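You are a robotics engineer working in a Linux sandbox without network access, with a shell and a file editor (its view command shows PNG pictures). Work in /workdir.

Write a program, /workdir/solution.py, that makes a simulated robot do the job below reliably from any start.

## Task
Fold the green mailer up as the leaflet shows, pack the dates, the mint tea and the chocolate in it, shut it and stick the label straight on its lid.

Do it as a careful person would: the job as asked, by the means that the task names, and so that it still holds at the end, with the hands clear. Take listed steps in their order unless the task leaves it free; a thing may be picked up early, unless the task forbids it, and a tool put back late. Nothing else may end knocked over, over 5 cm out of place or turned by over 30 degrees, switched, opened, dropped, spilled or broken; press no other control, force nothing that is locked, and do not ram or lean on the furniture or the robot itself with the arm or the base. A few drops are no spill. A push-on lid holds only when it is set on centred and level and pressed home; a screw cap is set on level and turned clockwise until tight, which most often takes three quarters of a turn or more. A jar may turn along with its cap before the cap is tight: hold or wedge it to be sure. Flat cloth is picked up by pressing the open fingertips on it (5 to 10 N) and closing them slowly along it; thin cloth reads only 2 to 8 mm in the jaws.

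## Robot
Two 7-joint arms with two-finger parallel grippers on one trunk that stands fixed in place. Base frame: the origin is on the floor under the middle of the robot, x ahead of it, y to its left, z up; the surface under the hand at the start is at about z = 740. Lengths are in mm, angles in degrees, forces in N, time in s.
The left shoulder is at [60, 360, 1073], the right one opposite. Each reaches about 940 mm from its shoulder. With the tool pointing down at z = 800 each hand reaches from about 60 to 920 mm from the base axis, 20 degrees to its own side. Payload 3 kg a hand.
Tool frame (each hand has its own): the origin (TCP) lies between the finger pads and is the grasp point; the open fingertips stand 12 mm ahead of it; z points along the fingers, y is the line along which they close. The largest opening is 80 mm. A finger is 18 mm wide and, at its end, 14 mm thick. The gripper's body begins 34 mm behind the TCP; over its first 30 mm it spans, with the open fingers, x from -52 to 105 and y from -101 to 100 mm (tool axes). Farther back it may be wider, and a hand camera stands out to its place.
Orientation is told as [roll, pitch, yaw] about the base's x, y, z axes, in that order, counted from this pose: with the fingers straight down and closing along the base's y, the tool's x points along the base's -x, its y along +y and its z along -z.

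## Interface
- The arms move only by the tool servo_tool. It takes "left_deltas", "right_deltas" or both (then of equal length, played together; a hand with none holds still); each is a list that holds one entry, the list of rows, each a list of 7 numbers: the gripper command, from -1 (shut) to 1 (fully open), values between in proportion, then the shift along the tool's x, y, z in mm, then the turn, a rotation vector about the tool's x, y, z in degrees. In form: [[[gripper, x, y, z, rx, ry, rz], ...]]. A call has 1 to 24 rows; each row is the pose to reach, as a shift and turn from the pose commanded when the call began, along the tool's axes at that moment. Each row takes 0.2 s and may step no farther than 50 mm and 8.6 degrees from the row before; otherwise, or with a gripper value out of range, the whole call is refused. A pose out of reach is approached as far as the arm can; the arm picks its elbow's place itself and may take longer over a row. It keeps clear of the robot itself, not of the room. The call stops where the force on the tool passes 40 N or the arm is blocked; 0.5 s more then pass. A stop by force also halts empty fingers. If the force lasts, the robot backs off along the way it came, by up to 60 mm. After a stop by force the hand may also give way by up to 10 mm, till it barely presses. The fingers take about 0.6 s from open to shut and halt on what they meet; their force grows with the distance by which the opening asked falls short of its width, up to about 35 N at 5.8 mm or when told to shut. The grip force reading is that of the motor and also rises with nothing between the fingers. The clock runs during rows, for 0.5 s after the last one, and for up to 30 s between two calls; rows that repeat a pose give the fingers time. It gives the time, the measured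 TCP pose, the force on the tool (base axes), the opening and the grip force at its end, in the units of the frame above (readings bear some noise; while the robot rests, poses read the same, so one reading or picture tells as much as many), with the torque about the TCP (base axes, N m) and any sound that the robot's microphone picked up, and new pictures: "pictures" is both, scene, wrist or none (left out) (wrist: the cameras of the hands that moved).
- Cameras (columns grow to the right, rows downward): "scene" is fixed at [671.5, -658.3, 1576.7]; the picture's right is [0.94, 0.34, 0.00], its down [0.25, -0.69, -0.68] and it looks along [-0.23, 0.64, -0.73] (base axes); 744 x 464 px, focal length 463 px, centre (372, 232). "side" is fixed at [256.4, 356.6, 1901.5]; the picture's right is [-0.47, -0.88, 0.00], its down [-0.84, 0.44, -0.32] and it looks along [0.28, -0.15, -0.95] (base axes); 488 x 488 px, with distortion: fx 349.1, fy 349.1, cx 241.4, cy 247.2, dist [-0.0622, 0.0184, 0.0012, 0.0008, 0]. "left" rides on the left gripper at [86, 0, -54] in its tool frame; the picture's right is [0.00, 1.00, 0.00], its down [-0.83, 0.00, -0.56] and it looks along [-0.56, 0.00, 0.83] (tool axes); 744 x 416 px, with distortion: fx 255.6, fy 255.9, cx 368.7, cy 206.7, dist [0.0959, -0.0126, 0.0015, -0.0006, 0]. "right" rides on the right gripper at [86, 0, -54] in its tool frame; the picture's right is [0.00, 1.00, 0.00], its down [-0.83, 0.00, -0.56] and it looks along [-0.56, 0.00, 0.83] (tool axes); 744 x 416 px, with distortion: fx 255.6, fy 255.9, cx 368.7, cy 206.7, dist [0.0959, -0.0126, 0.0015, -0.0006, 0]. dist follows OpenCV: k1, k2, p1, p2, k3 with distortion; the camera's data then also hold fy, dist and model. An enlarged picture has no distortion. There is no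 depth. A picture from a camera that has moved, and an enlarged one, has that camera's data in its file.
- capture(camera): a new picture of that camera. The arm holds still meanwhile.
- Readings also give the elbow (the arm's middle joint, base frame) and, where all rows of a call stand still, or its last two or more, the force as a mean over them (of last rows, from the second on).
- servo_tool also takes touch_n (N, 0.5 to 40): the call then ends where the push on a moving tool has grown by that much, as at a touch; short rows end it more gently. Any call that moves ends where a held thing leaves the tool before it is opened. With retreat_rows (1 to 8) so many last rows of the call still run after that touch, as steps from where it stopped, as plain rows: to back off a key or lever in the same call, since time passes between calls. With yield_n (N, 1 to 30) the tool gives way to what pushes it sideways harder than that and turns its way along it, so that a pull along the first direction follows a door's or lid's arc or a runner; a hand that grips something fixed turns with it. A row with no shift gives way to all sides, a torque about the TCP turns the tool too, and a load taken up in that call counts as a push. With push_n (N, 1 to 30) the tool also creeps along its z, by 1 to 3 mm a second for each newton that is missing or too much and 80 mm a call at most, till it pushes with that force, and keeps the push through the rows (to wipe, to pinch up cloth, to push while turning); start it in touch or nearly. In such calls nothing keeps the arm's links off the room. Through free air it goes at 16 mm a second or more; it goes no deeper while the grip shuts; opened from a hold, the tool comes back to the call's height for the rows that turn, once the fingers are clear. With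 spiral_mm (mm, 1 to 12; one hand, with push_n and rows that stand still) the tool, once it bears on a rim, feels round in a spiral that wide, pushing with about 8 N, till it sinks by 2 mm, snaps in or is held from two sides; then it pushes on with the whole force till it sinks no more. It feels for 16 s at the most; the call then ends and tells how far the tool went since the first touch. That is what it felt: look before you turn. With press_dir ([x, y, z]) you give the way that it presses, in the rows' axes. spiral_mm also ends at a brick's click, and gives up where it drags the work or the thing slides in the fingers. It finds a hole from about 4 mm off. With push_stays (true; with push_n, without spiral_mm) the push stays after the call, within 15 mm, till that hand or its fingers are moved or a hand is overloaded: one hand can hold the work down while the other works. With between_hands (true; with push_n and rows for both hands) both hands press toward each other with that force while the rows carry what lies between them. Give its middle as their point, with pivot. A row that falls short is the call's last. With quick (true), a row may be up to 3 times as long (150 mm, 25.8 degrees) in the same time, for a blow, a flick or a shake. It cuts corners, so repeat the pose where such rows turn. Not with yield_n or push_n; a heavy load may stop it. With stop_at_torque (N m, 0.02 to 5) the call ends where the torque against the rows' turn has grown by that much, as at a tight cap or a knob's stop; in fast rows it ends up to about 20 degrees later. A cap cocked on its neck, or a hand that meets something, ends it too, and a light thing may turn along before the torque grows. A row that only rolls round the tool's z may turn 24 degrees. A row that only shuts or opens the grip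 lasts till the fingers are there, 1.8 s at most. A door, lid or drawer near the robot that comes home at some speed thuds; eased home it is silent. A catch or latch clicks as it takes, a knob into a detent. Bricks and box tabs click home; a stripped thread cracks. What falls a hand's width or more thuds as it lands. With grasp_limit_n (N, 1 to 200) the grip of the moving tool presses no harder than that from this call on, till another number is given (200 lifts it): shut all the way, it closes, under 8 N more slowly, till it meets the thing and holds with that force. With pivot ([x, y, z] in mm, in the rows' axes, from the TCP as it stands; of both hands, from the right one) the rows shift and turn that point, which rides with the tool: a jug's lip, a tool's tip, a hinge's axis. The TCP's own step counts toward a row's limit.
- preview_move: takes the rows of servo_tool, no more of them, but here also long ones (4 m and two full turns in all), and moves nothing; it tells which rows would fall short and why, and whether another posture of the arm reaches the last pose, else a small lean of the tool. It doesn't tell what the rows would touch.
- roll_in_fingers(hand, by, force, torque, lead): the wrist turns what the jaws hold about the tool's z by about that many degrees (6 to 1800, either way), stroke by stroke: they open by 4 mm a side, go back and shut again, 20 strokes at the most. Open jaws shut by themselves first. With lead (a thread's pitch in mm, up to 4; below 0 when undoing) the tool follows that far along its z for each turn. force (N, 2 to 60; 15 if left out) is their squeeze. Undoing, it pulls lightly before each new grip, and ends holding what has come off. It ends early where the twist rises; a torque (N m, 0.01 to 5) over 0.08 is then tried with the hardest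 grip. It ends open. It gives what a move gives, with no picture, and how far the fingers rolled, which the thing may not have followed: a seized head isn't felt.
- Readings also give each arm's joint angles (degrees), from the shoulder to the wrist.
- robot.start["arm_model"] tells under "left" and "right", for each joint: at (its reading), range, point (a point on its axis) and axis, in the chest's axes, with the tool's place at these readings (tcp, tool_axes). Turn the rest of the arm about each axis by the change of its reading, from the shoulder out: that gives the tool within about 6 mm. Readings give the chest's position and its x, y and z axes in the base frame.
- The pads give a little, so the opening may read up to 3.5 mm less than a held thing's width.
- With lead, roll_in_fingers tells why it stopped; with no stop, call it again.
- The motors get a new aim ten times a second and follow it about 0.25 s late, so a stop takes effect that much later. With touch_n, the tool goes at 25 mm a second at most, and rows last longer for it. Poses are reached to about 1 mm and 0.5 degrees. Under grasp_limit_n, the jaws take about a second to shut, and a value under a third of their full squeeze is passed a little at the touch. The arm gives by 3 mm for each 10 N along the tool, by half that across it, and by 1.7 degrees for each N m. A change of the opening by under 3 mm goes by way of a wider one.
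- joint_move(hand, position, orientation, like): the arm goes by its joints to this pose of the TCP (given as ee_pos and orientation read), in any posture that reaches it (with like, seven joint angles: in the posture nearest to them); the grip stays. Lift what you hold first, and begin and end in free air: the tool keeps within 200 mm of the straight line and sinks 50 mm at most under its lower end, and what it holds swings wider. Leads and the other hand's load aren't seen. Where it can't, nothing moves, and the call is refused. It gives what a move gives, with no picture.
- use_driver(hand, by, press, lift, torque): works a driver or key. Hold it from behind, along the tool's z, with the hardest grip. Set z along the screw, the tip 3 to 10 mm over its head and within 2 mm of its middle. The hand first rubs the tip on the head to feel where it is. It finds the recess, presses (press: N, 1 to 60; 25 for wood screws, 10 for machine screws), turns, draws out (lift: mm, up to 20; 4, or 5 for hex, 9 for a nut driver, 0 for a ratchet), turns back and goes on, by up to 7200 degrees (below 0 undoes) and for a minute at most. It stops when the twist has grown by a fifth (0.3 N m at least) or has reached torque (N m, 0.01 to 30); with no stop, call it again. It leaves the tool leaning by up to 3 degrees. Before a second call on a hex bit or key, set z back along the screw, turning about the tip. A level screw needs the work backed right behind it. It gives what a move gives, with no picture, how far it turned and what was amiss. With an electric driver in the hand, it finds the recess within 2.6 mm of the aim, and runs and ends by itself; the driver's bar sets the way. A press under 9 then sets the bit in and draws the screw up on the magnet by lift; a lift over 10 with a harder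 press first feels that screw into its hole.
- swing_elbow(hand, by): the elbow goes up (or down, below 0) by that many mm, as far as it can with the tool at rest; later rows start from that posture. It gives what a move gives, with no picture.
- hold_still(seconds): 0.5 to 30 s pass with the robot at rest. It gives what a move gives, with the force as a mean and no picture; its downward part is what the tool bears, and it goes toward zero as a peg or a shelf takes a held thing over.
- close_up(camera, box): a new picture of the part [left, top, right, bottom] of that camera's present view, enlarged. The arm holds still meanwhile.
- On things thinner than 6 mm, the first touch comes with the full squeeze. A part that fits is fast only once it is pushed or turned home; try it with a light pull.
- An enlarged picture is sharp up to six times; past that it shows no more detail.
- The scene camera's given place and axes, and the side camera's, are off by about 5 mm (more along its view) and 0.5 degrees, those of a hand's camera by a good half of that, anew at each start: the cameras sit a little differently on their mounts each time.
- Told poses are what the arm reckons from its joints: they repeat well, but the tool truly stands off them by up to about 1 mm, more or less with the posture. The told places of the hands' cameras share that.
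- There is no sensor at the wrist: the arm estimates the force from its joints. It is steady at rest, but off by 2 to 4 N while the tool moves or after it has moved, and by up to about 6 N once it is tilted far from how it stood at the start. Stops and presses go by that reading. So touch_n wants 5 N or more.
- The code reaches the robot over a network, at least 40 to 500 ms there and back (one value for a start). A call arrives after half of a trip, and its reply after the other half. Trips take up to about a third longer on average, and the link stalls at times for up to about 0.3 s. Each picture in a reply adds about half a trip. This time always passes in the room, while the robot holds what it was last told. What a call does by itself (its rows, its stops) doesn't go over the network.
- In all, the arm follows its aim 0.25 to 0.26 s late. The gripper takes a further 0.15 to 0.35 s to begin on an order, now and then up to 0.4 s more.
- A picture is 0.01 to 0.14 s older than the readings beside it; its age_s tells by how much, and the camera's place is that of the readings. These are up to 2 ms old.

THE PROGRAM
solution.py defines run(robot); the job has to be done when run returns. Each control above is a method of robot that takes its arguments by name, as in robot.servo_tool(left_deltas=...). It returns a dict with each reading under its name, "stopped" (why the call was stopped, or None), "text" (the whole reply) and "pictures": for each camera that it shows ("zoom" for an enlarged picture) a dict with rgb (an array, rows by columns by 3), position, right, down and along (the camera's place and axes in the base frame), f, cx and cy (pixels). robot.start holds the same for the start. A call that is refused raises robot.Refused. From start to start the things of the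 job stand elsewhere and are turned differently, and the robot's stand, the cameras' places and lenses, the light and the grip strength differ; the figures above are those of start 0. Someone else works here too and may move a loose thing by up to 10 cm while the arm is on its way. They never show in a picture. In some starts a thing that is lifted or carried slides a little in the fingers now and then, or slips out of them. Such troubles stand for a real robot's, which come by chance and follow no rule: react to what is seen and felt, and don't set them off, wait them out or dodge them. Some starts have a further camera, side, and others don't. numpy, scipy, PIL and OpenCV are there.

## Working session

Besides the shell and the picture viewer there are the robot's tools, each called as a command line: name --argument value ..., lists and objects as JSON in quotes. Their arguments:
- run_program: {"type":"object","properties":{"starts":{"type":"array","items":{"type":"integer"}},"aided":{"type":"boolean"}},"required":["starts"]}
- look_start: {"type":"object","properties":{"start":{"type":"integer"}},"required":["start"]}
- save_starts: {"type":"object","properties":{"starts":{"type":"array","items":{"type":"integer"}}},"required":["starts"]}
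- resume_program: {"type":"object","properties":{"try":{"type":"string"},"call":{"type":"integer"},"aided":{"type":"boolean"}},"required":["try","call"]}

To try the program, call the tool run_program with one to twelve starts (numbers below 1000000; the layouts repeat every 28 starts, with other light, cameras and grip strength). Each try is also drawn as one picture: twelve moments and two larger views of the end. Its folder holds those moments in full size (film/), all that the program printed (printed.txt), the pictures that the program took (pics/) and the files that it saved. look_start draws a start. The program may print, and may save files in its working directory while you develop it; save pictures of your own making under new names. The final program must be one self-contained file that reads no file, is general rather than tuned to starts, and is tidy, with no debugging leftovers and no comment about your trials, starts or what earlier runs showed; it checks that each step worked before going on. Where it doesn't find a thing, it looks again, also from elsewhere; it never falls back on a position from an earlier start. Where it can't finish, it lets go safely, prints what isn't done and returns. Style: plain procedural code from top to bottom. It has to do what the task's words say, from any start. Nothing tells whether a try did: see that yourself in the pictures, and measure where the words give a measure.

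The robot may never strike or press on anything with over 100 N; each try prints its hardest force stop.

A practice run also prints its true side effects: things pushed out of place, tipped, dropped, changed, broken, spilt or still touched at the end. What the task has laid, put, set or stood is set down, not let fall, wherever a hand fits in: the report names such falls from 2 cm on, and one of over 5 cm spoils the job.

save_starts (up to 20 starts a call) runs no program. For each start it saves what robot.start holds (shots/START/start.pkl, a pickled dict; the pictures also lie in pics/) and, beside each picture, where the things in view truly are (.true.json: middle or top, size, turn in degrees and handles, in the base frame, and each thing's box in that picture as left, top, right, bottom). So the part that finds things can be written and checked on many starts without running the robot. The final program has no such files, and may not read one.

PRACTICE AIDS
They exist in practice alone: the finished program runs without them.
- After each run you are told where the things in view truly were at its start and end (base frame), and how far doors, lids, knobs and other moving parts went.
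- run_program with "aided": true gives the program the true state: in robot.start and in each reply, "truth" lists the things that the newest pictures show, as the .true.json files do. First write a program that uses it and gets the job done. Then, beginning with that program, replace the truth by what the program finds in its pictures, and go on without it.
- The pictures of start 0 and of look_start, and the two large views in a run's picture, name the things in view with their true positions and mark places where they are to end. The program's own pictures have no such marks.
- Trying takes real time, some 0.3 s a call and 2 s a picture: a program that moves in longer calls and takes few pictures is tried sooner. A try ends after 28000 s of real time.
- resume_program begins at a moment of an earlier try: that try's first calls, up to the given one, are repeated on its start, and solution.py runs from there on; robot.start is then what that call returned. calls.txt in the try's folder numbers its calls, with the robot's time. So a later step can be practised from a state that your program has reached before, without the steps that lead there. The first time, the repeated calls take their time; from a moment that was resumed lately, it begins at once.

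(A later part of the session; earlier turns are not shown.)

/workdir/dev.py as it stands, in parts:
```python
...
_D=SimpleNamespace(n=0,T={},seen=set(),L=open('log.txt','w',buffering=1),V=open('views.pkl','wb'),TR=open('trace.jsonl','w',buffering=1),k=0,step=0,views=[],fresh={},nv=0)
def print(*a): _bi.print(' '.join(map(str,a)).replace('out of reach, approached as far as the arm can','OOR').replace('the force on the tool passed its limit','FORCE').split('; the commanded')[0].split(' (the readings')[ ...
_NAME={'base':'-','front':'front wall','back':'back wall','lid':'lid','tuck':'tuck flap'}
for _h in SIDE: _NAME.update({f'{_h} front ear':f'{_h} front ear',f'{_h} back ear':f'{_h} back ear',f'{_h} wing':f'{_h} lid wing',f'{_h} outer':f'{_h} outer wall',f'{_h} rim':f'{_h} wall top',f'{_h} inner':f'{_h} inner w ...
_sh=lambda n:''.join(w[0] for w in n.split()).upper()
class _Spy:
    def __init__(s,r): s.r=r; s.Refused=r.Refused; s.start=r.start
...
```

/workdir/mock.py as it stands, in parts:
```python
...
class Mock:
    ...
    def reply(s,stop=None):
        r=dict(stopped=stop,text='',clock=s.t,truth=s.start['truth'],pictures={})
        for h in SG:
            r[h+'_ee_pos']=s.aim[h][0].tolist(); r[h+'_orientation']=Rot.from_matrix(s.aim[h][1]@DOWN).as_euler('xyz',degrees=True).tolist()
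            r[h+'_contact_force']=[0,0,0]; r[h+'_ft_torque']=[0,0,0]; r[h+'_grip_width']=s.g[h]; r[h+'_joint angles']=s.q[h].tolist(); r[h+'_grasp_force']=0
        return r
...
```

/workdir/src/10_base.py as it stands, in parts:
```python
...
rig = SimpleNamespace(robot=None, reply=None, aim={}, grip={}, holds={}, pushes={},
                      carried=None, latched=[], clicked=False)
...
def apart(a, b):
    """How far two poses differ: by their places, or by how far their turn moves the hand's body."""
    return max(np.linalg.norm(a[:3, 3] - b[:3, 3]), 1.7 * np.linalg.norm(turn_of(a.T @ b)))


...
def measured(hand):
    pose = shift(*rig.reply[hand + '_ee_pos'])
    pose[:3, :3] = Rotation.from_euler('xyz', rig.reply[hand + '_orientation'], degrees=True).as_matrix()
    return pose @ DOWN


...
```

```bash
cd /workdir && cat src/80_label.py src/90_run.py; cat mk.py; ls src
```

```text
# ---------------------------------------------------------------- the label

LABEL_Y = -15  # its place on the lid
LID_TOP = HEIGHT + 2.5


def corner_pinch(slant):
    """The tool, in the label's frame, with its pads flat on the label's near right corner."""
    return at(0, -LABEL_PINCH, 0, -90, lx=-90, frame=shift(0, -LABEL_PINCH, 0) @ turn(z=slant) @ shift(0, LABEL_PINCH, 0))[0]


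def take_label():
    """Pinch the corner that stands out from the feeder; gives the slant of the fingers to the label."""
    def reach(back, z, grip):
        return at(-back, 0, z, -90, lx=-55, grip=grip, frame=frame @ shift(0, -LABEL_PINCH, 0) @ turn(z=slant))

    frame = room.places['label']
    for height, span in ((130, 130), (260, 300), (130, 130)):
        settle('right', at(40, 0, height, lx=15, grip=80, frame=shift(*frame[:3, 3])))
        views = [picture('right')]
        found = find_label(views, frame[:2, 3], span)
        if found is not None:
            frame = room.places['label'] = found
            if height < 200:
                break
    frame = fit_label(views, frame, (10, 10, 1, 0.01, 0.01, 10))[1]
    x, y = frame[:2, 3] - SHOULDER['right']
    slant = np.clip(np.degrees(np.arctan2(y, x)) + 25 - yaw_of(frame), 45, 55)
    settle('right', at(-20, -60, 120, 0, ly=-35, grip=24, frame=shift(*frame[:3, 3])), reach(45, 55, 24), step=25)
    frame = fit_label(views + [picture('right')], frame, (5, 5, 1, 0.01, 0.01, 3))[1]
    go('right', reach(35, 3, 24), step=13)
    go('right', reach(0, 1, 24), step=5)
    go('right', *[reach(0, 1, 0)] * 3, reach(0, 25, 0), step=2)
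    go('right', reach(5, 85, 0), step=10)
    return slant


def stick_label(attempt):
    """Lay the label's far edge on the lid, pin it with the left hand and draw the right one away."""
    def held(slope, tilt, above=0):
        chord = 35 + LABEL_PINCH - 2.4 * np.radians(1.6 * max(0, tilt - slope)) ** 2
        x, z = (39, LID_TOP + above) + chord * unit(180 - slope)
        return mailer() @ shift(x, LABEL_Y, z) @ turn(y=tilt)

    def pin(z):
        return at(36, LABEL_Y + 12, z, -90, ly=20, grip=FIST)

    look()
    settle('left', at(70, 80, 170, -135, lx=18, ly=18, grip=80))
    grasp = corner_pinch(take_label())
    settle('right', (held(54, 48, 50) @ grasp, None), (held(54, 48, 12) @ grasp, None), step=25)
    views = [picture('left')]
    known.update(fit(BOX, views, known, {'x': 3, 'y': 3, 'yaw': 2}))
    x, y, _, _, _, yaw = fit_label(views, held(54, 54, 12), (8, 8, 1, 2, 5, 15))[0]
    grasp = np.linalg.inv(shift(x, y, 0) @ turn(z=yaw)) @ grasp
    go('right', *[(held(*place) @ grasp, None) for place in ((54, 48, 6), (53, 48), (43, 51), (34, 55), (25, 58))], step=2)
    go('left', pin(150), pin(100), step=20)
    go('left', pin(LID_TOP + 7), step=5)
    keep_pushing('left', 10)
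    go('right', by('right', grip=8), wait=4)
    go('right', by('right', x=-8, y=-32), step=2)
    park('right', by('right', y=-120, z=80))
    park('left', by('left', z=40))


def press_label(attempt):
    """Press the whole label on with the fingertips, and measure how it lies."""
    look({'lid': (79, 94)})
    lid = panel_poses(known)[list(PANELS).index('lid')]
    flat = mailer() @ shift(-LABEL_PINCH, LABEL_Y, LID_TOP)
    (_, _, _, _, _, skew), frame = fit_label([picture(hand) for hand in SIDE], flat, (8, 8, 2, 2, 3, 10))
    middle = into(mailer(), out_of(frame, (LABEL_PINCH, 0, 0)))
    settle('right', by('right', y=-100))
    settle('left', at(middle[0] + 27, middle[1], LID_TOP + 20, grip=FIST))
    for grip in (FIST, 34):
        for x in middle[0] + np.linspace(27, -27, 5):
            top = into(mailer(), out_of(lid, (2 * WALL_X + HEIGHT - x, 0, 0)))[2]
            go('left', *[at(x, middle[1], top + z, grip=grip) for z in (7, 7, 0, -5, -5, -5, 7)], step=13)
    park('left', by('left', z=60))
    look({'lid': (79, 94)})
    require('lid', 81)
    print(f'The label lies {abs(skew):.1f} degrees off square.')


# ---------------------------------------------------------------- the job

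def free_hands(attempt):
    for hand in sorted(SIDE, key=lambda hand: hand in rig.holds):
        let_go(hand)
    look()


STEPS = [
    ('finding the things', 3, survey),
    ('raising the front wall', 8, raise_front_wall),
    ('raising the back wall', 8, raise_back_wall),
    ('folding the back wall', 4, fold_back_wall),
    ('folding the front wall', 4, fold_front_wall),
    ('changing hands', 4, free_hands),
    ('folding the left ears', 4, fold_ears, 'left'),
    ('rolling the left wall in', 6, roll_side_wall, 'left'),
    ('changing hands', 4, free_hands),
    ('folding the right ears', 4, fold_ears, 'right'),
    ('rolling the right wall in', 6, roll_side_wall, 'right'),
    ('folding the right wing', 4, fold_wing, 'right'),
    ('changing hands', 4, free_hands),
    ('folding the tuck flap', 4, fold_tuck),
    ('folding the left wing', 4, fold_wing, 'left'),
    ('opening the lid wide', 4, open_lid),
    *[(f'packing the {name}', 6, pack, name) for name in GOODS],
    ('changing hands', 4, free_hands),
    ('shutting the lid', 4, shut_lid),
    ('sticking the label on', 4, stick_label),
    ('pressing the label down', 4, press_label)]


def clear_away():
    """Let go with the working hand, then with the holding one; a hand that is hemmed in gets further turns."""
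    busy = sorted(SIDE, key=lambda hand: hand in rig.holds)
    for hand in busy * 3:
        try:
            if hand in busy:
                let_go(hand)
                busy.remove(hand)
        except (Setback, rig.robot.Refused):
            rig.carried = None
            if tip(hand)[2] > 120:
                unwind(hand, (480, SIDE[hand] * 360, TABLE_Z + 300), (0, 0, 0))


def perform(what, tries, step, *arguments):
    """Do one step; after a setback let go, look afresh and try again. Tells whether it worked."""
    for attempt in range(tries):
        try:
            if attempt and step is not survey:
                look(thorough=True)
            step(attempt, *arguments)
            return True
        except (Setback, rig.robot.Refused) as setback:
            print(f'Setback in {what}: {setback}')
            clear_away()
    return False


def run(robot):
    rig.robot, rig.reply = robot, robot.start
    for hand in SIDE:
        rig.aim[hand], rig.grip[hand] = measured(hand), opening(hand)
    for index, step in enumerate(STEPS):
        if not perform(*step):
            print('Not done:', '; '.join(step[0] for step in STEPS[index:]))
            return
    print('The mailer is folded, packed, shut and labelled.')
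"""mk.py final | [stop=N] [tries=N] [from=RUN:STEP]"""
import sys,glob,pickle,zlib,base64,numpy as np
a=dict(x.split('=') for x in sys.argv[1:] if '=' in x)
s=''.join(open(f).read() for f in sorted(glob.glob('/workdir/src/*.py')))
if 'final' not in sys.argv:
    st=None
    if 'from' in a:
        r,k=a['from'].split(':'); d=sorted(glob.glob(f'/workdir/runs/{r}*'))[0]; x=pickle.load(open(f'{d}/state{k}.pkl','rb'))
        x['room']={k:(v.round().astype(np.int16) if isinstance(v,np.ndarray) and v.ndim==2 and v.size>100 else v) for k,v in x['room'].items()}
        st=base64.b64encode(zlib.compress(pickle.dumps(x))).decode(); print('resume',d.split('/')[-1],'call',x['n'])
    s+=open('/workdir/dev.py').read()+f"_STOP={a.get('stop',99)}; _TRIES={a.get('tries',9)}; _STATE={st!r}\n"
    if 'add' in a: s+=open(a['add']).read()
open('/workdir/solution.py','w').write(s); compile(s,'solution.py','exec')
10_base.py
20_vision.py
30_find.py
40_room.py
50_hold.py
60_fold.py
70_lid.py
80_label.py
90_run.py
```

```bash
cd /workdir && cat > x/e.py <<'E'

_re=raise_elbow
def raise_elbow(hand):
    a=np.int_(rig.reply[hand+'_joint angles']).tolist(); n=_D.n; p=measured(hand); t=rig.reply['clock']; _re(hand)
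    if _D.n>n: print('  elbow',hand,n,_D.n-n,a,np.int_(rig.reply[hand+'_joint angles']).tolist(),round(apart(p,measured(hand)),1),round(rig.reply['clock']-t))
E
python3 mk.py add=x/e.py; cat dev.py; cat lg.py
```

```text
# ======== DEV WRAPPER ========
import pickle as _pk, json as _js, time as _tm, builtins as _bi, traceback as _tb, base64 as _b64, zlib as _zl
_D=SimpleNamespace(n=0,T={},seen=set(),L=open('log.txt','w',buffering=1),V=open('views.pkl','wb'),TR=open('trace.jsonl','w',buffering=1),k=0,step=0,views=[],fresh={},nv=0)
def print(*a): _bi.print(' '.join(map(str,a)).replace('out of reach, approached as far as the arm can','OOR').replace('the force on the tool passed its limit','FORCE').split('; the commanded')[0].split(' (the readings')[0][:230 if 'Not done' not in a[0] else 50],file=_D.L)
_NAME={'base':'-','front':'front wall','back':'back wall','lid':'lid','tuck':'tuck flap'}
for _h in SIDE: _NAME.update({f'{_h} front ear':f'{_h} front ear',f'{_h} back ear':f'{_h} back ear',f'{_h} wing':f'{_h} lid wing',f'{_h} outer':f'{_h} outer wall',f'{_h} rim':f'{_h} wall top',f'{_h} inner':f'{_h} inner wall'})
_sh=lambda n:''.join(w[0] for w in n.split()).upper()
class _Spy:
    def __init__(s,r): s.r=r; s.Refused=r.Refused; s.start=r.start
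    def __getattr__(s,name):
        def call(**kw):
            r=getattr(s.r,name)(**kw); _D.n+=1
            t=r.get('truth') or []; t=t['things'] if isinstance(t,dict) else t
            if name in('capture','close_up'): _D.fresh.update({x['name']:x for x in t})
            else: _D.fresh={x['name']:x for x in t}
            _D.T.update(_D.fresh)
            if 'left_ee_pos' in r and name!='capture':
                w=[f'{f.name}:{f.lineno}' for f in _tb.extract_stack() if 'solution' in f.filename and f.name not in('go','move','call','run','perform','settle','<module>')]
                _bi.print(_js.dumps(dict(n=_D.n,step=_D.step,where=w,known={k:round(float(known[k]),1) for k in('x','y','z','yaw')},**{k:v for k,v in r.items() if k not in('pictures','arm_model','text','n')}),default=lambda a:np.asarray(a).tolist()),file=_D.TR)
                if r.get('stopped') or 'out of reach' in r['text']: print(f'  ![{_D.n}]',w,str(r.get('stopped') or [l for l in r['text'].split('\n') if 'reach' in l])[:200])
                if r.get('heard'): print(f'  heard[{_D.n}]',w[-1:],r['heard'])
            return r
        return call
_picture=picture
def picture(hand):
    v=_picture(hand); v.id=_D.nv; _D.nv+=1
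    s={**v.shot,'rgb':cv2.imencode('.png',np.asarray(v.shot['rgb']))[1]}
    _pk.dump(('view',v.id,dict(hand=hand,shot=s,hands=v.hands,truth=dict(_D.fresh),n=_D.n,step=_D.step,known=dict(known))),_D.V); _D.V.flush(); return v
def _cmp(tag,names=()):
    T=_D.fresh; m=T.get('green mailer'); s=f'  [{_D.n}] v{_D.nv-1} {tag} ({known["x"]:.0f},{known["y"]:.0f},{known["yaw"]:.0f})'
    if m: s+=f' err({known["x"]-m["centre"][0]:.1f},{known["y"]-m["centre"][1]:.1f},{wrap(known["yaw"]-m["yaw"]-90):.1f})'+(f' tilt{m["tilt"]}' if m['tilt'] else '')
    for n,k in _NAME.items():
        t=T.get('green mailer '+k)
        if n in names or (t and abs(t['now']-known[n])>4 and 'rim' not in n): s+=f' {_sh(n)}={known[n]:.0f}'+(f'/{t["now"]:.0f}' if t else '')
    print(s)
_measure=measure
def measure(views,values,doubts):
    r=_measure(views,values,doubts); _D.q.append(f'{min(r.quality,.99):.2f}'[1:]+'('+str(int(r.merit))+''.join(' '+_sh(n) for n in r.misfits[:4])+')'); return r
_look=look
def look(doubts=None,*a,**k):
    before=dict(known); _D.q=[]
    try: _look(doubts,*a,**k)
    finally:
        _pk.dump(('look',_D.nv-1,dict(before=before,after=dict(known),doubts=doubts,kw=k,latched=list(rig.latched),truth=dict(_D.fresh),step=_D.step)),_D.V); _D.V.flush()
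        _cmp('q'+'>'.join(map(str,_D.q)),doubts or ())
_fit_label=fit_label
def fit_label(views,frame,spread):
    _pk.dump(('label',_D.nv-1,dict(ids=[v.id for v in views],frame=frame,spread=spread,known=dict(known))),_D.V)
    r=_fit_label(views,frame,spread); t=_D.fresh.get('label')
    print(f'  label v{_D.nv-1}',np.round(r[0],1).tolist(),t and ('err',np.round(out_of(r[1],(LABEL_PINCH,0,0))-t['centre'],1).tolist(),round(yaw_of(r[1])-t['yaw']-90,1))); return r
_find_good=find_good
def find_good(views,name,*a):
    r=_find_good(views,name,*a); t=_D.fresh.get(name) or _D.T.get(name)
    if r is None: print(f'  {name} v{_D.nv-1} NONE',t and t['centre'])
    elif t:
        e=np.r_[r[:3,3]+[0,0,8]-t['centre'],wrap(yaw_of(r)-t['yaw'],0,180)]
        if abs(e).max()>2.5: print(f'  {name} v{_D.nv-1} err',e.round(1).tolist())
    return r
_perform=perform
def perform(what,tries,step,*a):
    _pk.dump(dict(n=_D.n,step=_D.step,known=known,room=vars(room),rig={k:v for k,v in vars(rig).items() if k not in('robot','reply')}),open(f'state{_D.step}.pkl','wb'))
    print(f'#{_D.step} [{_D.n}] t={rig.reply["clock"]:.0f} {what}')
    r=_perform(what,min(tries,_TRIES),step,*a); _D.step+=1; _truth(); return r
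_D.last={}; _D.sc=[]
def _truth():
    if not _D.T: return
    rig.robot.capture(camera='scene'); o=[]; _D.sc.append(_D.n); _js.dump(_D.sc,open('scenes.json','w'))
    for n,k in _NAME.items():
        t=_D.T.get('green mailer '+k)
        if t and abs(t['now']-_D.last.get(n,0))>2.5: _D.last[n]=t['now']; o.append(f'{_sh(n)}={t["now"]:.0f}')
    if o: print('  T',*o)
_clear=clear_away
def clear_away(): _truth(); _clear()
_run=run; _PATCH=lambda:None
def run(robot):
    if _STATE and robot.start['clock']>5:
        s=_pk.loads(_zl.decompress(_b64.b64decode(_STATE))); known.update(s['known']); vars(room).update(s['room']); vars(rig).update(s['rig']); _D.n=s['n']; _D.step=s['step']; _PATCH()
        rig.robot,rig.reply=_Spy(robot),robot.start
        for st in STEPS[_D.step:_STOP]:
            if not perform(*st): print('GAVE UP'); break
    else:
        STEPS[:]=STEPS[:_STOP]; _run(_Spy(robot))
    print('END t=',rig.reply['clock'])
"""lg.py RUN [from] [to]: only what is amiss"""
import sys,glob,re
a=int((sys.argv+[0])[2]); b=int((sys.argv+[99,99])[3]) if len(sys.argv)>3 else 99
for d in sorted(glob.glob(f'/workdir/runs/{sys.argv[1]}')):
    print('==',d.split('/')[-1]); step=0; head=None; L=[l.rstrip() for l in open(d+'/log.txt')]
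    for i,l in enumerate(L):
        if l.startswith('#'): step=int(l[1:].split()[0]); head=l; continue
        if not a<=step<=b: continue
        near=any('Setback' in x for x in L[max(0,i-1):i+2])
        if 'feel:' in l and 'as much as' in l or 'heard' in l and 'click' in l or l.startswith('  T') and not near: continue
        if re.match(r'\s+\[\d+\] v\d+ q',l) and not near:
            e=re.search(r'err\((.*?)\)',l); bad=[m for m in re.findall(r' (\w+)=(-?\d+)/(-?\d+)',l) if abs(int(m[1])-int(m[2]))>8]
            q=float(re.search(r' q(\.\d+)',l).group(1))
            if q>.75 and not bad and (not e or max(abs(float(x)) for x in e.group(1).split(','))<3): continue
            l=re.sub(r' \w+=-?\d+(/-?\d+)?','',l)+''.join(' %s=%s/%s'%m for m in bad)
        if head: print(head); head=None
        print(l[:150])
```

run_program --starts '[29,41,47,28,49,33,50,51,52,53,54,55]' --aided true

```text
start 29: the program ran to its end; ended at 1010 s after 470 calls; force stops 0; side effects: none; picture: runs/075_start29/film.png
truly, at the start (base frame, mm): green mailer middle [429.0, 51.0, 741.0], turned -73.0 degrees; dates middle [588.0, 315.0, 757.0], turned -164.0 degrees; green mailer inside top [433.0, 52.0, 743.0], turned -73.0 degrees; mint tea middle [565.0, 397.0, 757.0], turned -164.0 degrees; chocolate middle [541.0, 478.0, 757.0], turned -164.0 degrees; label middle [449.0, -333.0, 815.0], turned -82.0 degrees; beige work board middle [565.0, 397.0, 744.0], turned -164.0 degrees; green mailer right back ear middle [548.0, -41.0, 741.0], turned to 0.0 degrees (shut 90.0, open 0.0); green mailer right lid wing middle [630.0, -11.0, 741.0], turned to 0.0 degrees (shut 90.0, open 0.0); green mailer right outer wall middle [471.0, -83.0, 741.0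], turned to -0.0 degrees (shut 90.0, open 0.0); green mailer back wall middle [514.0, 77.0, 741.0], turned to -0.0 degrees (shut 90.0, open 0.0); green mailer right wall top middle [483.0, -121.0, 741.0], turned to 0.0 degrees (shut 90.0, open 0.0); green mailer left lid wing middle [560.0, 216.0, 741.0], turned to 0.0 degrees (shut 90.0, open 0.0); green mailer lid middle [596.0, 103.0, 741.0], turned to -0.0 degrees (shut 90.0, open 0.0); green mailer right inner wall middle [494.0, -158.0, 741.0], turned to 0.0 degrees (shut 90.0, open 0.0); green mailer left back ear middle [476.0, 194.0, 741.0], turned to 0.0 degrees (shut 90.0, open 0.0)
truly, at the end (base frame, mm): green mailer middle [481.0, -2.0, 741.0], turned -95.0 degrees; dates middle [486.0, 1.0, 751.0], turned 85.0 degrees; green mailer inside top [485.0, -3.0, 743.0], turned -95.0 degrees; mint tea middle [486.0, -3.0, 767.0], turned 85.0 degrees; chocolate middle [486.0, -2.0, 783.0], turned 86.0 degrees; label middle [480.0, -18.0, 814.0], turned -96.0 degrees; green mailer left wall top middle [489.0, 97.0, 815.0], turned to 85.3 degrees (shut 90.0, open 0.0); label feeder middle [496.0, -326.0, 777.0], turned -82.0 degrees; green mailer left outer wall middle [490.0, 101.0, 778.0], turned to 89.6 degrees (shut 90.0, open 0.0); green mailer left front ear middle [456.0, 100.0, 779.0], turned to 89.4 degrees (shut 90.0, open 0.0); green mailer left lid wing middle [493.0, 87.0, 786.0], turned to 94.9 degrees (shut 90.0, open 0.0); green mailer left inner wall middle [489.0, 94.0, 779.0], turned to 94.2 degrees (shut 90.0, open 0.0); green mailer left back ear middle [518.0, 95.0, 777.0], turned to 89.5 degrees (shut 90.0, open 0.0); green mailer right wall top middle [473.0, -102.0, 815.0], turned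 to 87.1 degrees (shut 90.0, open 0.0); green mailer lid middle [483.0, -3.0, 812.0], turned to 92.9 degrees (shut 90.0, open 0.0); green mailer right outer wall middle [473.0, -106.0, 778.0], turned to 89.6 degrees (shut 90.0, open 0.0)
truly, parts that move: green mailer right back ear turns from 90 (shut) to 0 (open) degrees: 0 at the start, -27.8 to 148.7 on the way, 89.5 at the end; green mailer right lid wing turns from 90 (shut) to 0 (open) degrees: 0 at the start, 0 to 163.1 on the way, 95.4 at the end; green mailer right outer wall turns from 90 (shut) to 0 (open) degrees: -0 at the start, -0.3 to 90.3 on the way, 89.6 at the end; green mailer back wall turns from 90 (shut) to 0 (open) degrees: -0 at the start, -0 to 148.2 on the way, 89.7 at the end; green mailer right wall top turns from 90 (shut) to 0 (open) degrees: 0 at the start, -0.2 to 89.3 on the way, 87.1 at the end; green mailer left lid wing turns from 90 (shut) to 0 (open) degrees: 0 at the start, -7.5 to 162.2 on the way, 94.9 at the end; green mailer lid turns from 90 (shut) to 0 (open) degrees: -0 at the start, -93.1 to 92.9 on the way, 92.9 at the end; green mailer right inner wall turns from 90 (shut) to 0 (open) degrees: 0 at the start, -0.1 to 113 on the way, 92.4 at the end

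start 41: the program ran to its end; ended at 1020 s after 494 calls; force stops 1, the hardest at 40 N; side effects: none; picture: runs/075_start41/film.png
truly, at the start (base frame, mm): green mailer middle [556.0, 11.0, 741.0], turned -118.0 degrees; dates middle [583.0, 441.0, 757.0], turned -32.0 degrees; green mailer inside top [559.0, 9.0, 743.0], turned -118.0 degrees; mint tea middle [537.0, 369.0, 757.0], turned -32.0 degrees; chocolate middle [492.0, 297.0, 757.0], turned -32.0 degrees; label middle [538.0, -418.0, 815.0], turned -110.0 degrees; beige work board middle [537.0, 369.0, 744.0], turned -32.0 degrees; green mailer right back ear middle [575.0, -138.0, 741.0], turned to 0.0 degrees (shut 90.0, open 0.0); green mailer back wall middle [634.0, -30.0, 741.0], turned to -0.0 degrees (shut 90.0, open 0.0); green mailer right lid wing middle [654.0, -174.0, 741.0], turned to 0.0 degrees (shut 90.0, open 0.0); green mailer right outer wall middle [491.0, -113.0, 741.0], turned to -0.0 degrees (shut 90.0, open 0.0); green mailer lid middle [710.0, -70.0, 741.0], turned to -0.0 degrees (shut 90.0, open 0.0); green mailer right wall top middle [472.0, -148.0, 741.0], turned to 0.0 degrees (shut 90.0, open 0.0); green mailer right inner wall middle [454.0, -183.0, 741.0], turned to 0.0 degrees (shut 90.0, open 0.0); green mailer right front ear middle [422.0, -58.0, 741.0], turned to -0.0 degrees (shut 90.0, open 0.0); green mailer tuck flap middle [784.0, -108.0, 741.0], turned to -0.0 degrees (shut 90.0, open 0.0)
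truly, at the end (base frame, mm): green mailer middle [463.0, -50.0, 741.0], turned -85.0 degrees; dates middle [468.0, -48.0, 751.0], turned -85.0 degrees; green mailer inside top [467.0, -50.0, 743.0], turned -85.0 degrees; mint tea middle [469.0, -49.0, 767.0], turned -85.0 degrees; chocolate middle [467.0, -52.0, 783.0], turned -85.0 degrees; label middle [465.0, -68.0, 814.0], turned -87.0 degrees; green mailer left wall top middle [455.0, 49.0, 815.0], turned to 85.8 degrees (shut 90.0, open 0.0); green mailer left outer wall middle [455.0, 53.0, 778.0], turned to 89.6 degrees (shut 90.0, open 0.0); green mailer left front ear middle [422.0, 47.0, 779.0], turned to 89.4 degrees (shut 90.0, open 0.0); green mailer left lid wing middle [459.0, 39.0, 786.0], turned to 95.4 degrees (shut 90.0, open 0.0); green mailer left inner wall middle [455.0, 46.0, 779.0], turned to 93.6 degrees (shut 90.0, open 0.0); green mailer left back ear middle [483.0, 52.0, 776.0], turned to 89.5 degrees (shut 90.0, open 0.0); label feeder middle [583.0, -435.0, 777.0], turned -110.0 degrees; green mailer right wall top middle [472.0, -150.0, 815.0], turned to 88.5 degrees (shut 90.0, open 0.0); green mailer lid middle [464.0, -50.0, 812.0], turned to 92.3 degrees (shut 90.0, open 0.0); green mailer right outer wall middle [472.0, -154.0, 778.0], turned to 89.6 degrees (shut 90.0, open 0.0)
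truly, parts that move: green mailer right back ear turns from 90 (shut) to 0 (open) degrees: 0 at the start, -27.8 to 150.7 on the way, 89.5 at the end; green mailer back wall turns from 90 (shut) to 0 (open) degrees: -0 at the start, -0 to 148.1 on the way, 90.4 at the end; green mailer right lid wing turns from 90 (shut) to 0 (open) degrees: 0 at the start, 0 to 160.6 on the way, 93.9 at the end; green mailer right outer wall turns from 90 (shut) to 0 (open) degrees: -0 at the start, -0 to 90.3 on the way, 89.6 at the end; green mailer lid turns from 90 (shut) to 0 (open) degrees: -0 at the start, -92.6 to 92.3 on the way, 92.3 at the end; green mailer right wall top turns from 90 (shut) to 0 (open) degrees: 0 at the start, 0 to 95 on the way, 88.5 at the end; green mailer right inner wall turns from 90 (shut) to 0 (open) degrees: 0 at the start, 0 to 109.5 on the way, 91 at the end; green mailer right front ear turns from 90 (shut) to 0 (open) degrees: -0 at the start, -16.4 to 146.3 on the way, 89.4 at the end

start 47: the program ran to its end; ended at 858 s after 461 calls; force stops 3, the hardest at 40 N; side effects: none; picture: runs/075_start47/film.png
truly, at the start (base frame, mm): green mailer middle [559.0, 16.0, 741.0], turned -66.0 degrees; dates middle [624.0, 380.0, 757.0], turned 151.0 degrees; green mailer inside top [562.0, 18.0, 743.0], turned -66.0 degrees; mint tea middle [665.0, 455.0, 757.0], turned 151.0 degrees; chocolate middle [707.0, 529.0, 757.0], turned 151.0 degrees; label middle [650.0, -407.0, 815.0], turned -76.0 degrees; green mailer right front ear middle [531.0, -131.0, 741.0], turned to -0.0 degrees (shut 90.0, open 0.0); green mailer right outer wall middle [616.0, -111.0, 741.0], turned to -0.0 degrees (shut 90.0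, open 0.0); green mailer right wall top middle [633.0, -148.0, 741.0], turned to 0.0 degrees (shut 90.0, open 0.0); green mailer right inner wall middle [649.0, -183.0, 741.0], turned to 0.0 degrees (shut 90.0, open 0.0); green mailer left inner wall middle [468.0, 215.0, 741.0], turned to 0.0 degrees (shut 90.0, open 0.0); green mailer front wall middle [479.0, -20.0, 741.0], turned to -0.0 degrees (shut 90.0, open 0.0); green mailer left wall top middle [484.0, 180.0, 741.0], turned to 0.0 degrees (shut 90.0, open 0.0); green mailer right back ear middle [688.0, -60.0, 741.0], turned to 0.0 degrees (shut 90.0, open 0.0); green mailer left outer wall middle [501.0, 144.0, 741.0], turned to -0.0 degrees (shut 90.0, open 0.0); green mailer left back ear middle [586.0, 164.0, 741.0], turned to 0.0 degrees (shut 90.0, open 0.0)
truly, at the end (base frame, mm): green mailer middle [530.0, 53.0, 741.0], turned -88.0 degrees; dates middle [624.0, 380.0, 757.0], turned 151.0 degrees; green mailer inside top [534.0, 54.0, 743.0], turned -88.0 degrees; mint tea middle [665.0, 455.0, 757.0], turned 151.0 degrees; chocolate middle [707.0, 529.0, 757.0], turned 151.0 degrees; label middle [650.0, -407.0, 815.0], turned -76.0 degrees; green mailer right inner wall middle [538.0, -145.0, 806.0], turned to 1.0 degrees (shut 90.0, open 0.0); green mailer left lid wing middle [606.0, 175.0, 859.0], turned to 7.7 degrees (shut 90.0, open 0.0); green mailer right wall top middle [536.0, -114.0, 784.0], turned to 0.9 degrees (shut 90.0, open 0.0); green mailer left wall top middle [526.0, 153.0, 815.0], turned to 80.2 degrees (shut 90.0, open 0.0); green mailer right lid wing middle [609.0, -60.0, 860.0], turned to 22.8 degrees (shut 90.0, open 0.0); green mailer left outer wall middle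 [526.0, 157.0, 778.0], turned to 89.7 degrees (shut 90.0, open 0.0); green mailer left front ear middle [497.0, 152.0, 777.0], turned to 89.5 degrees (shut 90.0, open 0.0); green mailer left inner wall middle [526.0, 150.0, 780.0], turned to 99.2 degrees (shut 90.0, open 0.0); green mailer right front ear middle [505.0, -49.0, 777.0], turned to 87.4 degrees (shut 90.0, open 0.0); green mailer right outer wall middle [535.0, -80.0, 762.0], turned to 33.5 degrees (shut 90.0, open 0.0)
truly, parts that move: green mailer right front ear turns from 90 (shut) to 0 (open) degrees: -0 at the start, -16.4 to 149.9 on the way, 87.4 at the end; green mailer right outer wall turns from 90 (shut) to 0 (open) degrees: -0 at the start, -0 to 73.9 on the way, 33.5 at the end; green mailer right wall top turns from 90 (shut) to 0 (open) degrees: 0 at the start, 0 to 7.8 on the way, 0.9 at the end; green mailer right inner wall turns from 90 (shut) to 0 (open) degrees: 0 at the start, 0 to 7.1 on the way, 1 at the end; green mailer left inner wall turns from 90 (shut) to 0 (open) degrees: 0 at the start, -0.1 to 113 on the way, 99.2 at the end; green mailer front wall turns from 90 (shut) to 0 (open) degrees: -0 at the start, -0 to 143.9 on the way, 89.4 at the end; green mailer left wall top turns from 90 (shut) to 0 (open) degrees: 0 at the start, -0.6 to 81.4 on the way, 80.2 at the end; green mailer right back ear turns from 90 (shut) to 0 (open) degrees: 0 at the start, -27.8 to 142 on the way, 82.7 at the end

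start 28: the program ran to its end; ended at 1052 s after 517 calls; force stops 1, the hardest at 40 N; side effects: none; picture: runs/075_start28/film.png
truly, at the start (base frame, mm): green mailer middle [644.0, 0.0, 741.0], turned 94.0 degrees; dates middle [421.0, 379.0, 757.0], turned 121.0 degrees; green mailer inside top [640.0, 0.0, 743.0], turned 94.0 degrees; mint tea middle [494.0, 422.0, 757.0], turned 121.0 degrees; chocolate middle [567.0, 465.0, 757.0], turned 121.0 degrees; label middle [514.0, -340.0, 815.0], turned -64.0 degrees; green mailer left wall top middle [657.0, -179.0, 741.0], turned to 0.0 degrees (shut 90.0, open 0.0); green mailer left outer wall middle [654.0, -139.0, 741.0], turned to -0.0 degrees (shut 90.0, open 0.0); green mailer left inner wall middle [660.0, -218.0, 741.0], turned to 0.0 degrees (shut 90.0, open 0.0); green mailer left back ear middle [566.0, -128.0, 741.0], turned to 0.0 degrees (shut 90.0, open 0.0); label feeder middle [557.0, -319.0, 777.0], turned -64.0 degrees; green mailer left front ear middle [739.0, -116.0, 741.0], turned to -0.0 degrees (shut 90.0, open 0.0); green mailer left lid wing middle [479.0, -130.0, 741.0], turned to 0.0 degrees (shut 90.0, open 0.0); beige work board middle [494.0, 422.0, 744.0], turned 121.0 degrees; green mailer back wall middle [556.0, -6.0, 741.0], turned to -0.0 degrees (shut 90.0, open 0.0); green mailer front wall middle [732.0, 7.0, 741.0], turned to 0.0 degrees (shut 90.0, open 0.0)
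truly, at the end (base frame, mm): green mailer middle [473.0, 29.0, 741.0], turned -90.0 degrees; dates middle [478.0, 32.0, 751.0], turned 90.0 degrees; green mailer inside top [477.0, 29.0, 743.0], turned -90.0 degrees; label middle [475.0, 13.0, 814.0], turned -91.0 degrees; green mailer left wall top middle [473.0, 129.0, 815.0], turned to 86.4 degrees (shut 90.0, open 0.0); green mailer left outer wall middle [474.0, 133.0, 778.0], turned to 89.6 degrees (shut 90.0, open 0.0); green mailer left front ear middle [442.0, 130.0, 778.0], turned to 89.4 degrees (shut 90.0, open 0.0); green mailer left lid wing middle [478.0, 119.0, 786.0], turned to 94.7 degrees (shut 90.0, open 0.0); green mailer left inner wall middle [473.0, 126.0, 779.0], turned to 93.0 degrees (shut 90.0, open 0.0); green mailer left back ear middle [503.0, 129.0, 777.0], turned to 89.5 degrees (shut 90.0, open 0.0); label feeder middle [557.0, -319.0, 777.0], turned -64.0 degrees; green mailer right wall top middle [472.0, -71.0, 815.0], turned to 87.3 degrees (shut 90.0, open 0.0); green mailer lid middle [475.0, 29.0, 812.0], turned to 93.3 degrees (shut 90.0, open 0.0); green mailer right outer wall middle [472.0, -74.0, 778.0], turned to 89.6 degrees (shut 90.0, open 0.0); green mailer right front ear middle [441.0, -71.0, 778.0], turned to 89.4 degrees (shut 90.0, open 0.0); green mailer tuck flap middle [425.0, 29.0, 777.0], turned to 86.1 degrees (shut 90.0, open 0.0)
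truly, parts that move: green mailer left wall top turns from 90 (shut) to 0 (open) degrees: 0 at the start, -0.6 to 94.3 on the way, 86.4 at the end; green mailer left outer wall turns from 90 (shut) to 0 (open) degrees: -0 at the start, -0 to 90.3 on the way, 89.6 at the end; green mailer left inner wall turns from 90 (shut) to 0 (open) degrees: 0 at the start, -0.1 to 110 on the way, 93 at the end; green mailer left back ear turns from 90 (shut) to 0 (open) degrees: 0 at the start, -27.8 to 146.7 on the way, 89.5 at the end; green mailer left front ear turns from 90 (shut) to 0 (open) degrees: -0 at the start, -16.1 to 148.7 on the way, 89.4 at the end; green mailer left lid wing turns from 90 (shut) to 0 (open) degrees: 0 at the start, -5.1 to 162.3 on the way, 94.7 at the end; green mailer back wall turns from 90 (shut) to 0 (open) degrees: -0 at the start, -0 to 148.1 on the way, 89.4 at the end; green mailer front wall turns from 90 (shut) to 0 (open) degrees: 0 at the start, 0 to 143.8 on the way, 85.7 at the end

start 49: the program ran to its end; ended at 1232 s after 557 calls; force stops 1, the hardest at 40 N; side effects: none; picture: runs/075_start49/film.png
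truly, at the start (base frame, mm): green mailer middle [571.0, 132.0, 741.0], turned 127.0 degrees; dates middle [627.0, 370.0, 757.0], turned -166.0 degrees; green mailer inside top [568.0, 129.0, 743.0], turned 127.0 degrees; mint tea middle [607.0, 453.0, 757.0], turned -166.0 degrees; chocolate middle [587.0, 535.0, 757.0], turned -166.0 degrees; label middle [519.0, -329.0, 815.0], turned -100.0 degrees; green mailer left inner wall middle [702.0, -44.0, 741.0], turned to 0.0 degrees (shut 90.0, open 0.0); green mailer left wall top middle [679.0, -13.0, 741.0], turned to 0.0 degrees (shut 90.0, open 0.0); green mailer left outer wall middle [655.0, 19.0, 741.0], turned to -0.0 degrees (shut 90.0, open 0.0); green mailer left back ear middle [575.0, -19.0, 741.0], turned to 0.0 degrees (shut 90.0, open 0.0); green mailer left front ear middle [714.0, 85.0, 741.0], turned to -0.0 degrees (shut 90.0, open 0.0); green mailer right inner wall middle [441.0, 307.0, 741.0], turned to 0.0 degrees (shut 90.0, open 0.0); green mailer left lid wing middle [503.0, -67.0, 741.0], turned to 0.0 degrees (shut 90.0, open 0.0); green mailer right wall top middle [464.0, 276.0, 741.0], turned to 0.0 degrees (shut 90.0, open 0.0); beige work board middle [607.0, 453.0, 744.0], turned -166.0 degrees; green mailer right outer wall middle [488.0, 244.0, 741.0], turned to -0.0 degrees (shut 90.0, open 0.0)
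truly, at the end (base frame, mm): green mailer middle [458.0, 30.0, 741.0], turned -90.0 degrees; dates middle [462.0, 33.0, 751.0], turned 90.0 degrees; green mailer inside top [462.0, 30.0, 743.0], turned -90.0 degrees; mint tea middle [461.0, 31.0, 767.0], turned 89.0 degrees; label middle [459.0, 13.0, 814.0], turned -90.0 degrees; green mailer left wall top middle [458.0, 130.0, 815.0], turned to 75.4 degrees (shut 90.0, open 0.0); green mailer left outer wall middle [458.0, 133.0, 778.0], turned to 89.8 degrees (shut 90.0, open 0.0); green mailer left front ear middle [425.0, 130.0, 779.0], turned to 89.5 degrees (shut 90.0, open 0.0); green mailer left inner wall middle [458.0, 126.0, 781.0], turned to 103.8 degrees (shut 90.0, open 0.0); green mailer left lid wing middle [462.0, 119.0, 786.0], turned to 95.3 degrees (shut 90.0, open 0.0); green mailer left back ear middle [486.0, 130.0, 777.0], turned to 89.5 degrees (shut 90.0, open 0.0); label feeder middle [566.0, -337.0, 777.0], turned -100.0 degrees; green mailer right wall top middle [458.0, -71.0, 815.0], turned to 88.7 degrees (shut 90.0, open 0.0); green mailer lid middle [460.0, 30.0, 812.0], turned to 92.9 degrees (shut 90.0, open 0.0); green mailer right outer wall middle [458.0, -74.0, 778.0], turned to 89.6 degrees (shut 90.0, open 0.0); green mailer right front ear middle [425.0, -71.0, 779.0], turned to 89.4 degrees (shut 90.0, open 0.0)
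truly, parts that move: green mailer left inner wall turns from 90 (shut) to 0 (open) degrees: 0 at the start, -0.2 to 121.5 on the way, 103.8 at the end; green mailer left wall top turns from 90 (shut) to 0 (open) degrees: 0 at the start, -0.7 to 81.2 on the way, 75.4 at the end; green mailer left outer wall turns from 90 (shut) to 0 (open) degrees: -0 at the start, -0.4 to 90.4 on the way, 89.8 at the end; green mailer left back ear turns from 90 (shut) to 0 (open) degrees: 0 at the start, -27.8 to 146.1 on the way, 89.5 at the end; green mailer left front ear turns from 90 (shut) to 0 (open) degrees: -0 at the start, -16.4 to 147 on the way, 89.5 at the end; green mailer right inner wall turns from 90 (shut) to 0 (open) degrees: 0 at the start, -0.1 to 107.5 on the way, 90.7 at the end; green mailer left lid wing turns from 90 (shut) to 0 (open) degrees: 0 at the start, -2.1 to 162.2 on the way, 95.3 at the end; green mailer right wall top turns from 90 (shut) to 0 (open) degrees: 0 at the start, -0.1 to 96.6 on the way, 88.7 at the end

start 33: the program ran to its end; ended at 1030 s after 472 calls; force stops 0; side effects: none; picture: runs/075_start33/film.png
truly, at the start (base frame, mm): green mailer middle [445.0, 16.0, 741.0], turned -88.0 degrees; dates middle [592.0, 603.0, 757.0], turned -13.0 degrees; green mailer inside top [449.0, 16.0, 743.0], turned -88.0 degrees; mint tea middle [573.0, 520.0, 757.0], turned -13.0 degrees; chocolate middle [553.0, 438.0, 757.0], turned -13.0 degrees; label middle [482.0, -319.0, 815.0], turned -104.0 degrees; beige work board middle [573.0, 520.0, 744.0], turned -13.0 degrees; green mailer right front ear middle [362.0, -109.0, 741.0], turned to -0.0 degrees (shut 90.0, open 0.0); green mailer right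 outer wall middle [449.0, -124.0, 741.0], turned to -0.0 degrees (shut 90.0, open 0.0); green mailer front wall middle [357.0, 13.0, 741.0], turned to -0.0 degrees (shut 90.0, open 0.0); green mailer left inner wall middle [438.0, 235.0, 741.0], turned to 0.0 degrees (shut 90.0, open 0.0); green mailer right wall top middle [451.0, -164.0, 741.0], turned to 0.0 degrees (shut 90.0, open 0.0); green mailer right back ear middle [535.0, -104.0, 741.0], turned to 0.0 degrees (shut 90.0, open 0.0); green mailer back wall middle [533.0, 19.0, 741.0], turned to -0.0 degrees (shut 90.0, open 0.0); green mailer right inner wall middle [452.0, -202.0, 741.0], turned to 0.0 degrees (shut 90.0, open 0.0); green mailer left wall top middle [439.0, 196.0, 741.0], turned to 0.0 degrees (shut 90.0, open 0.0)
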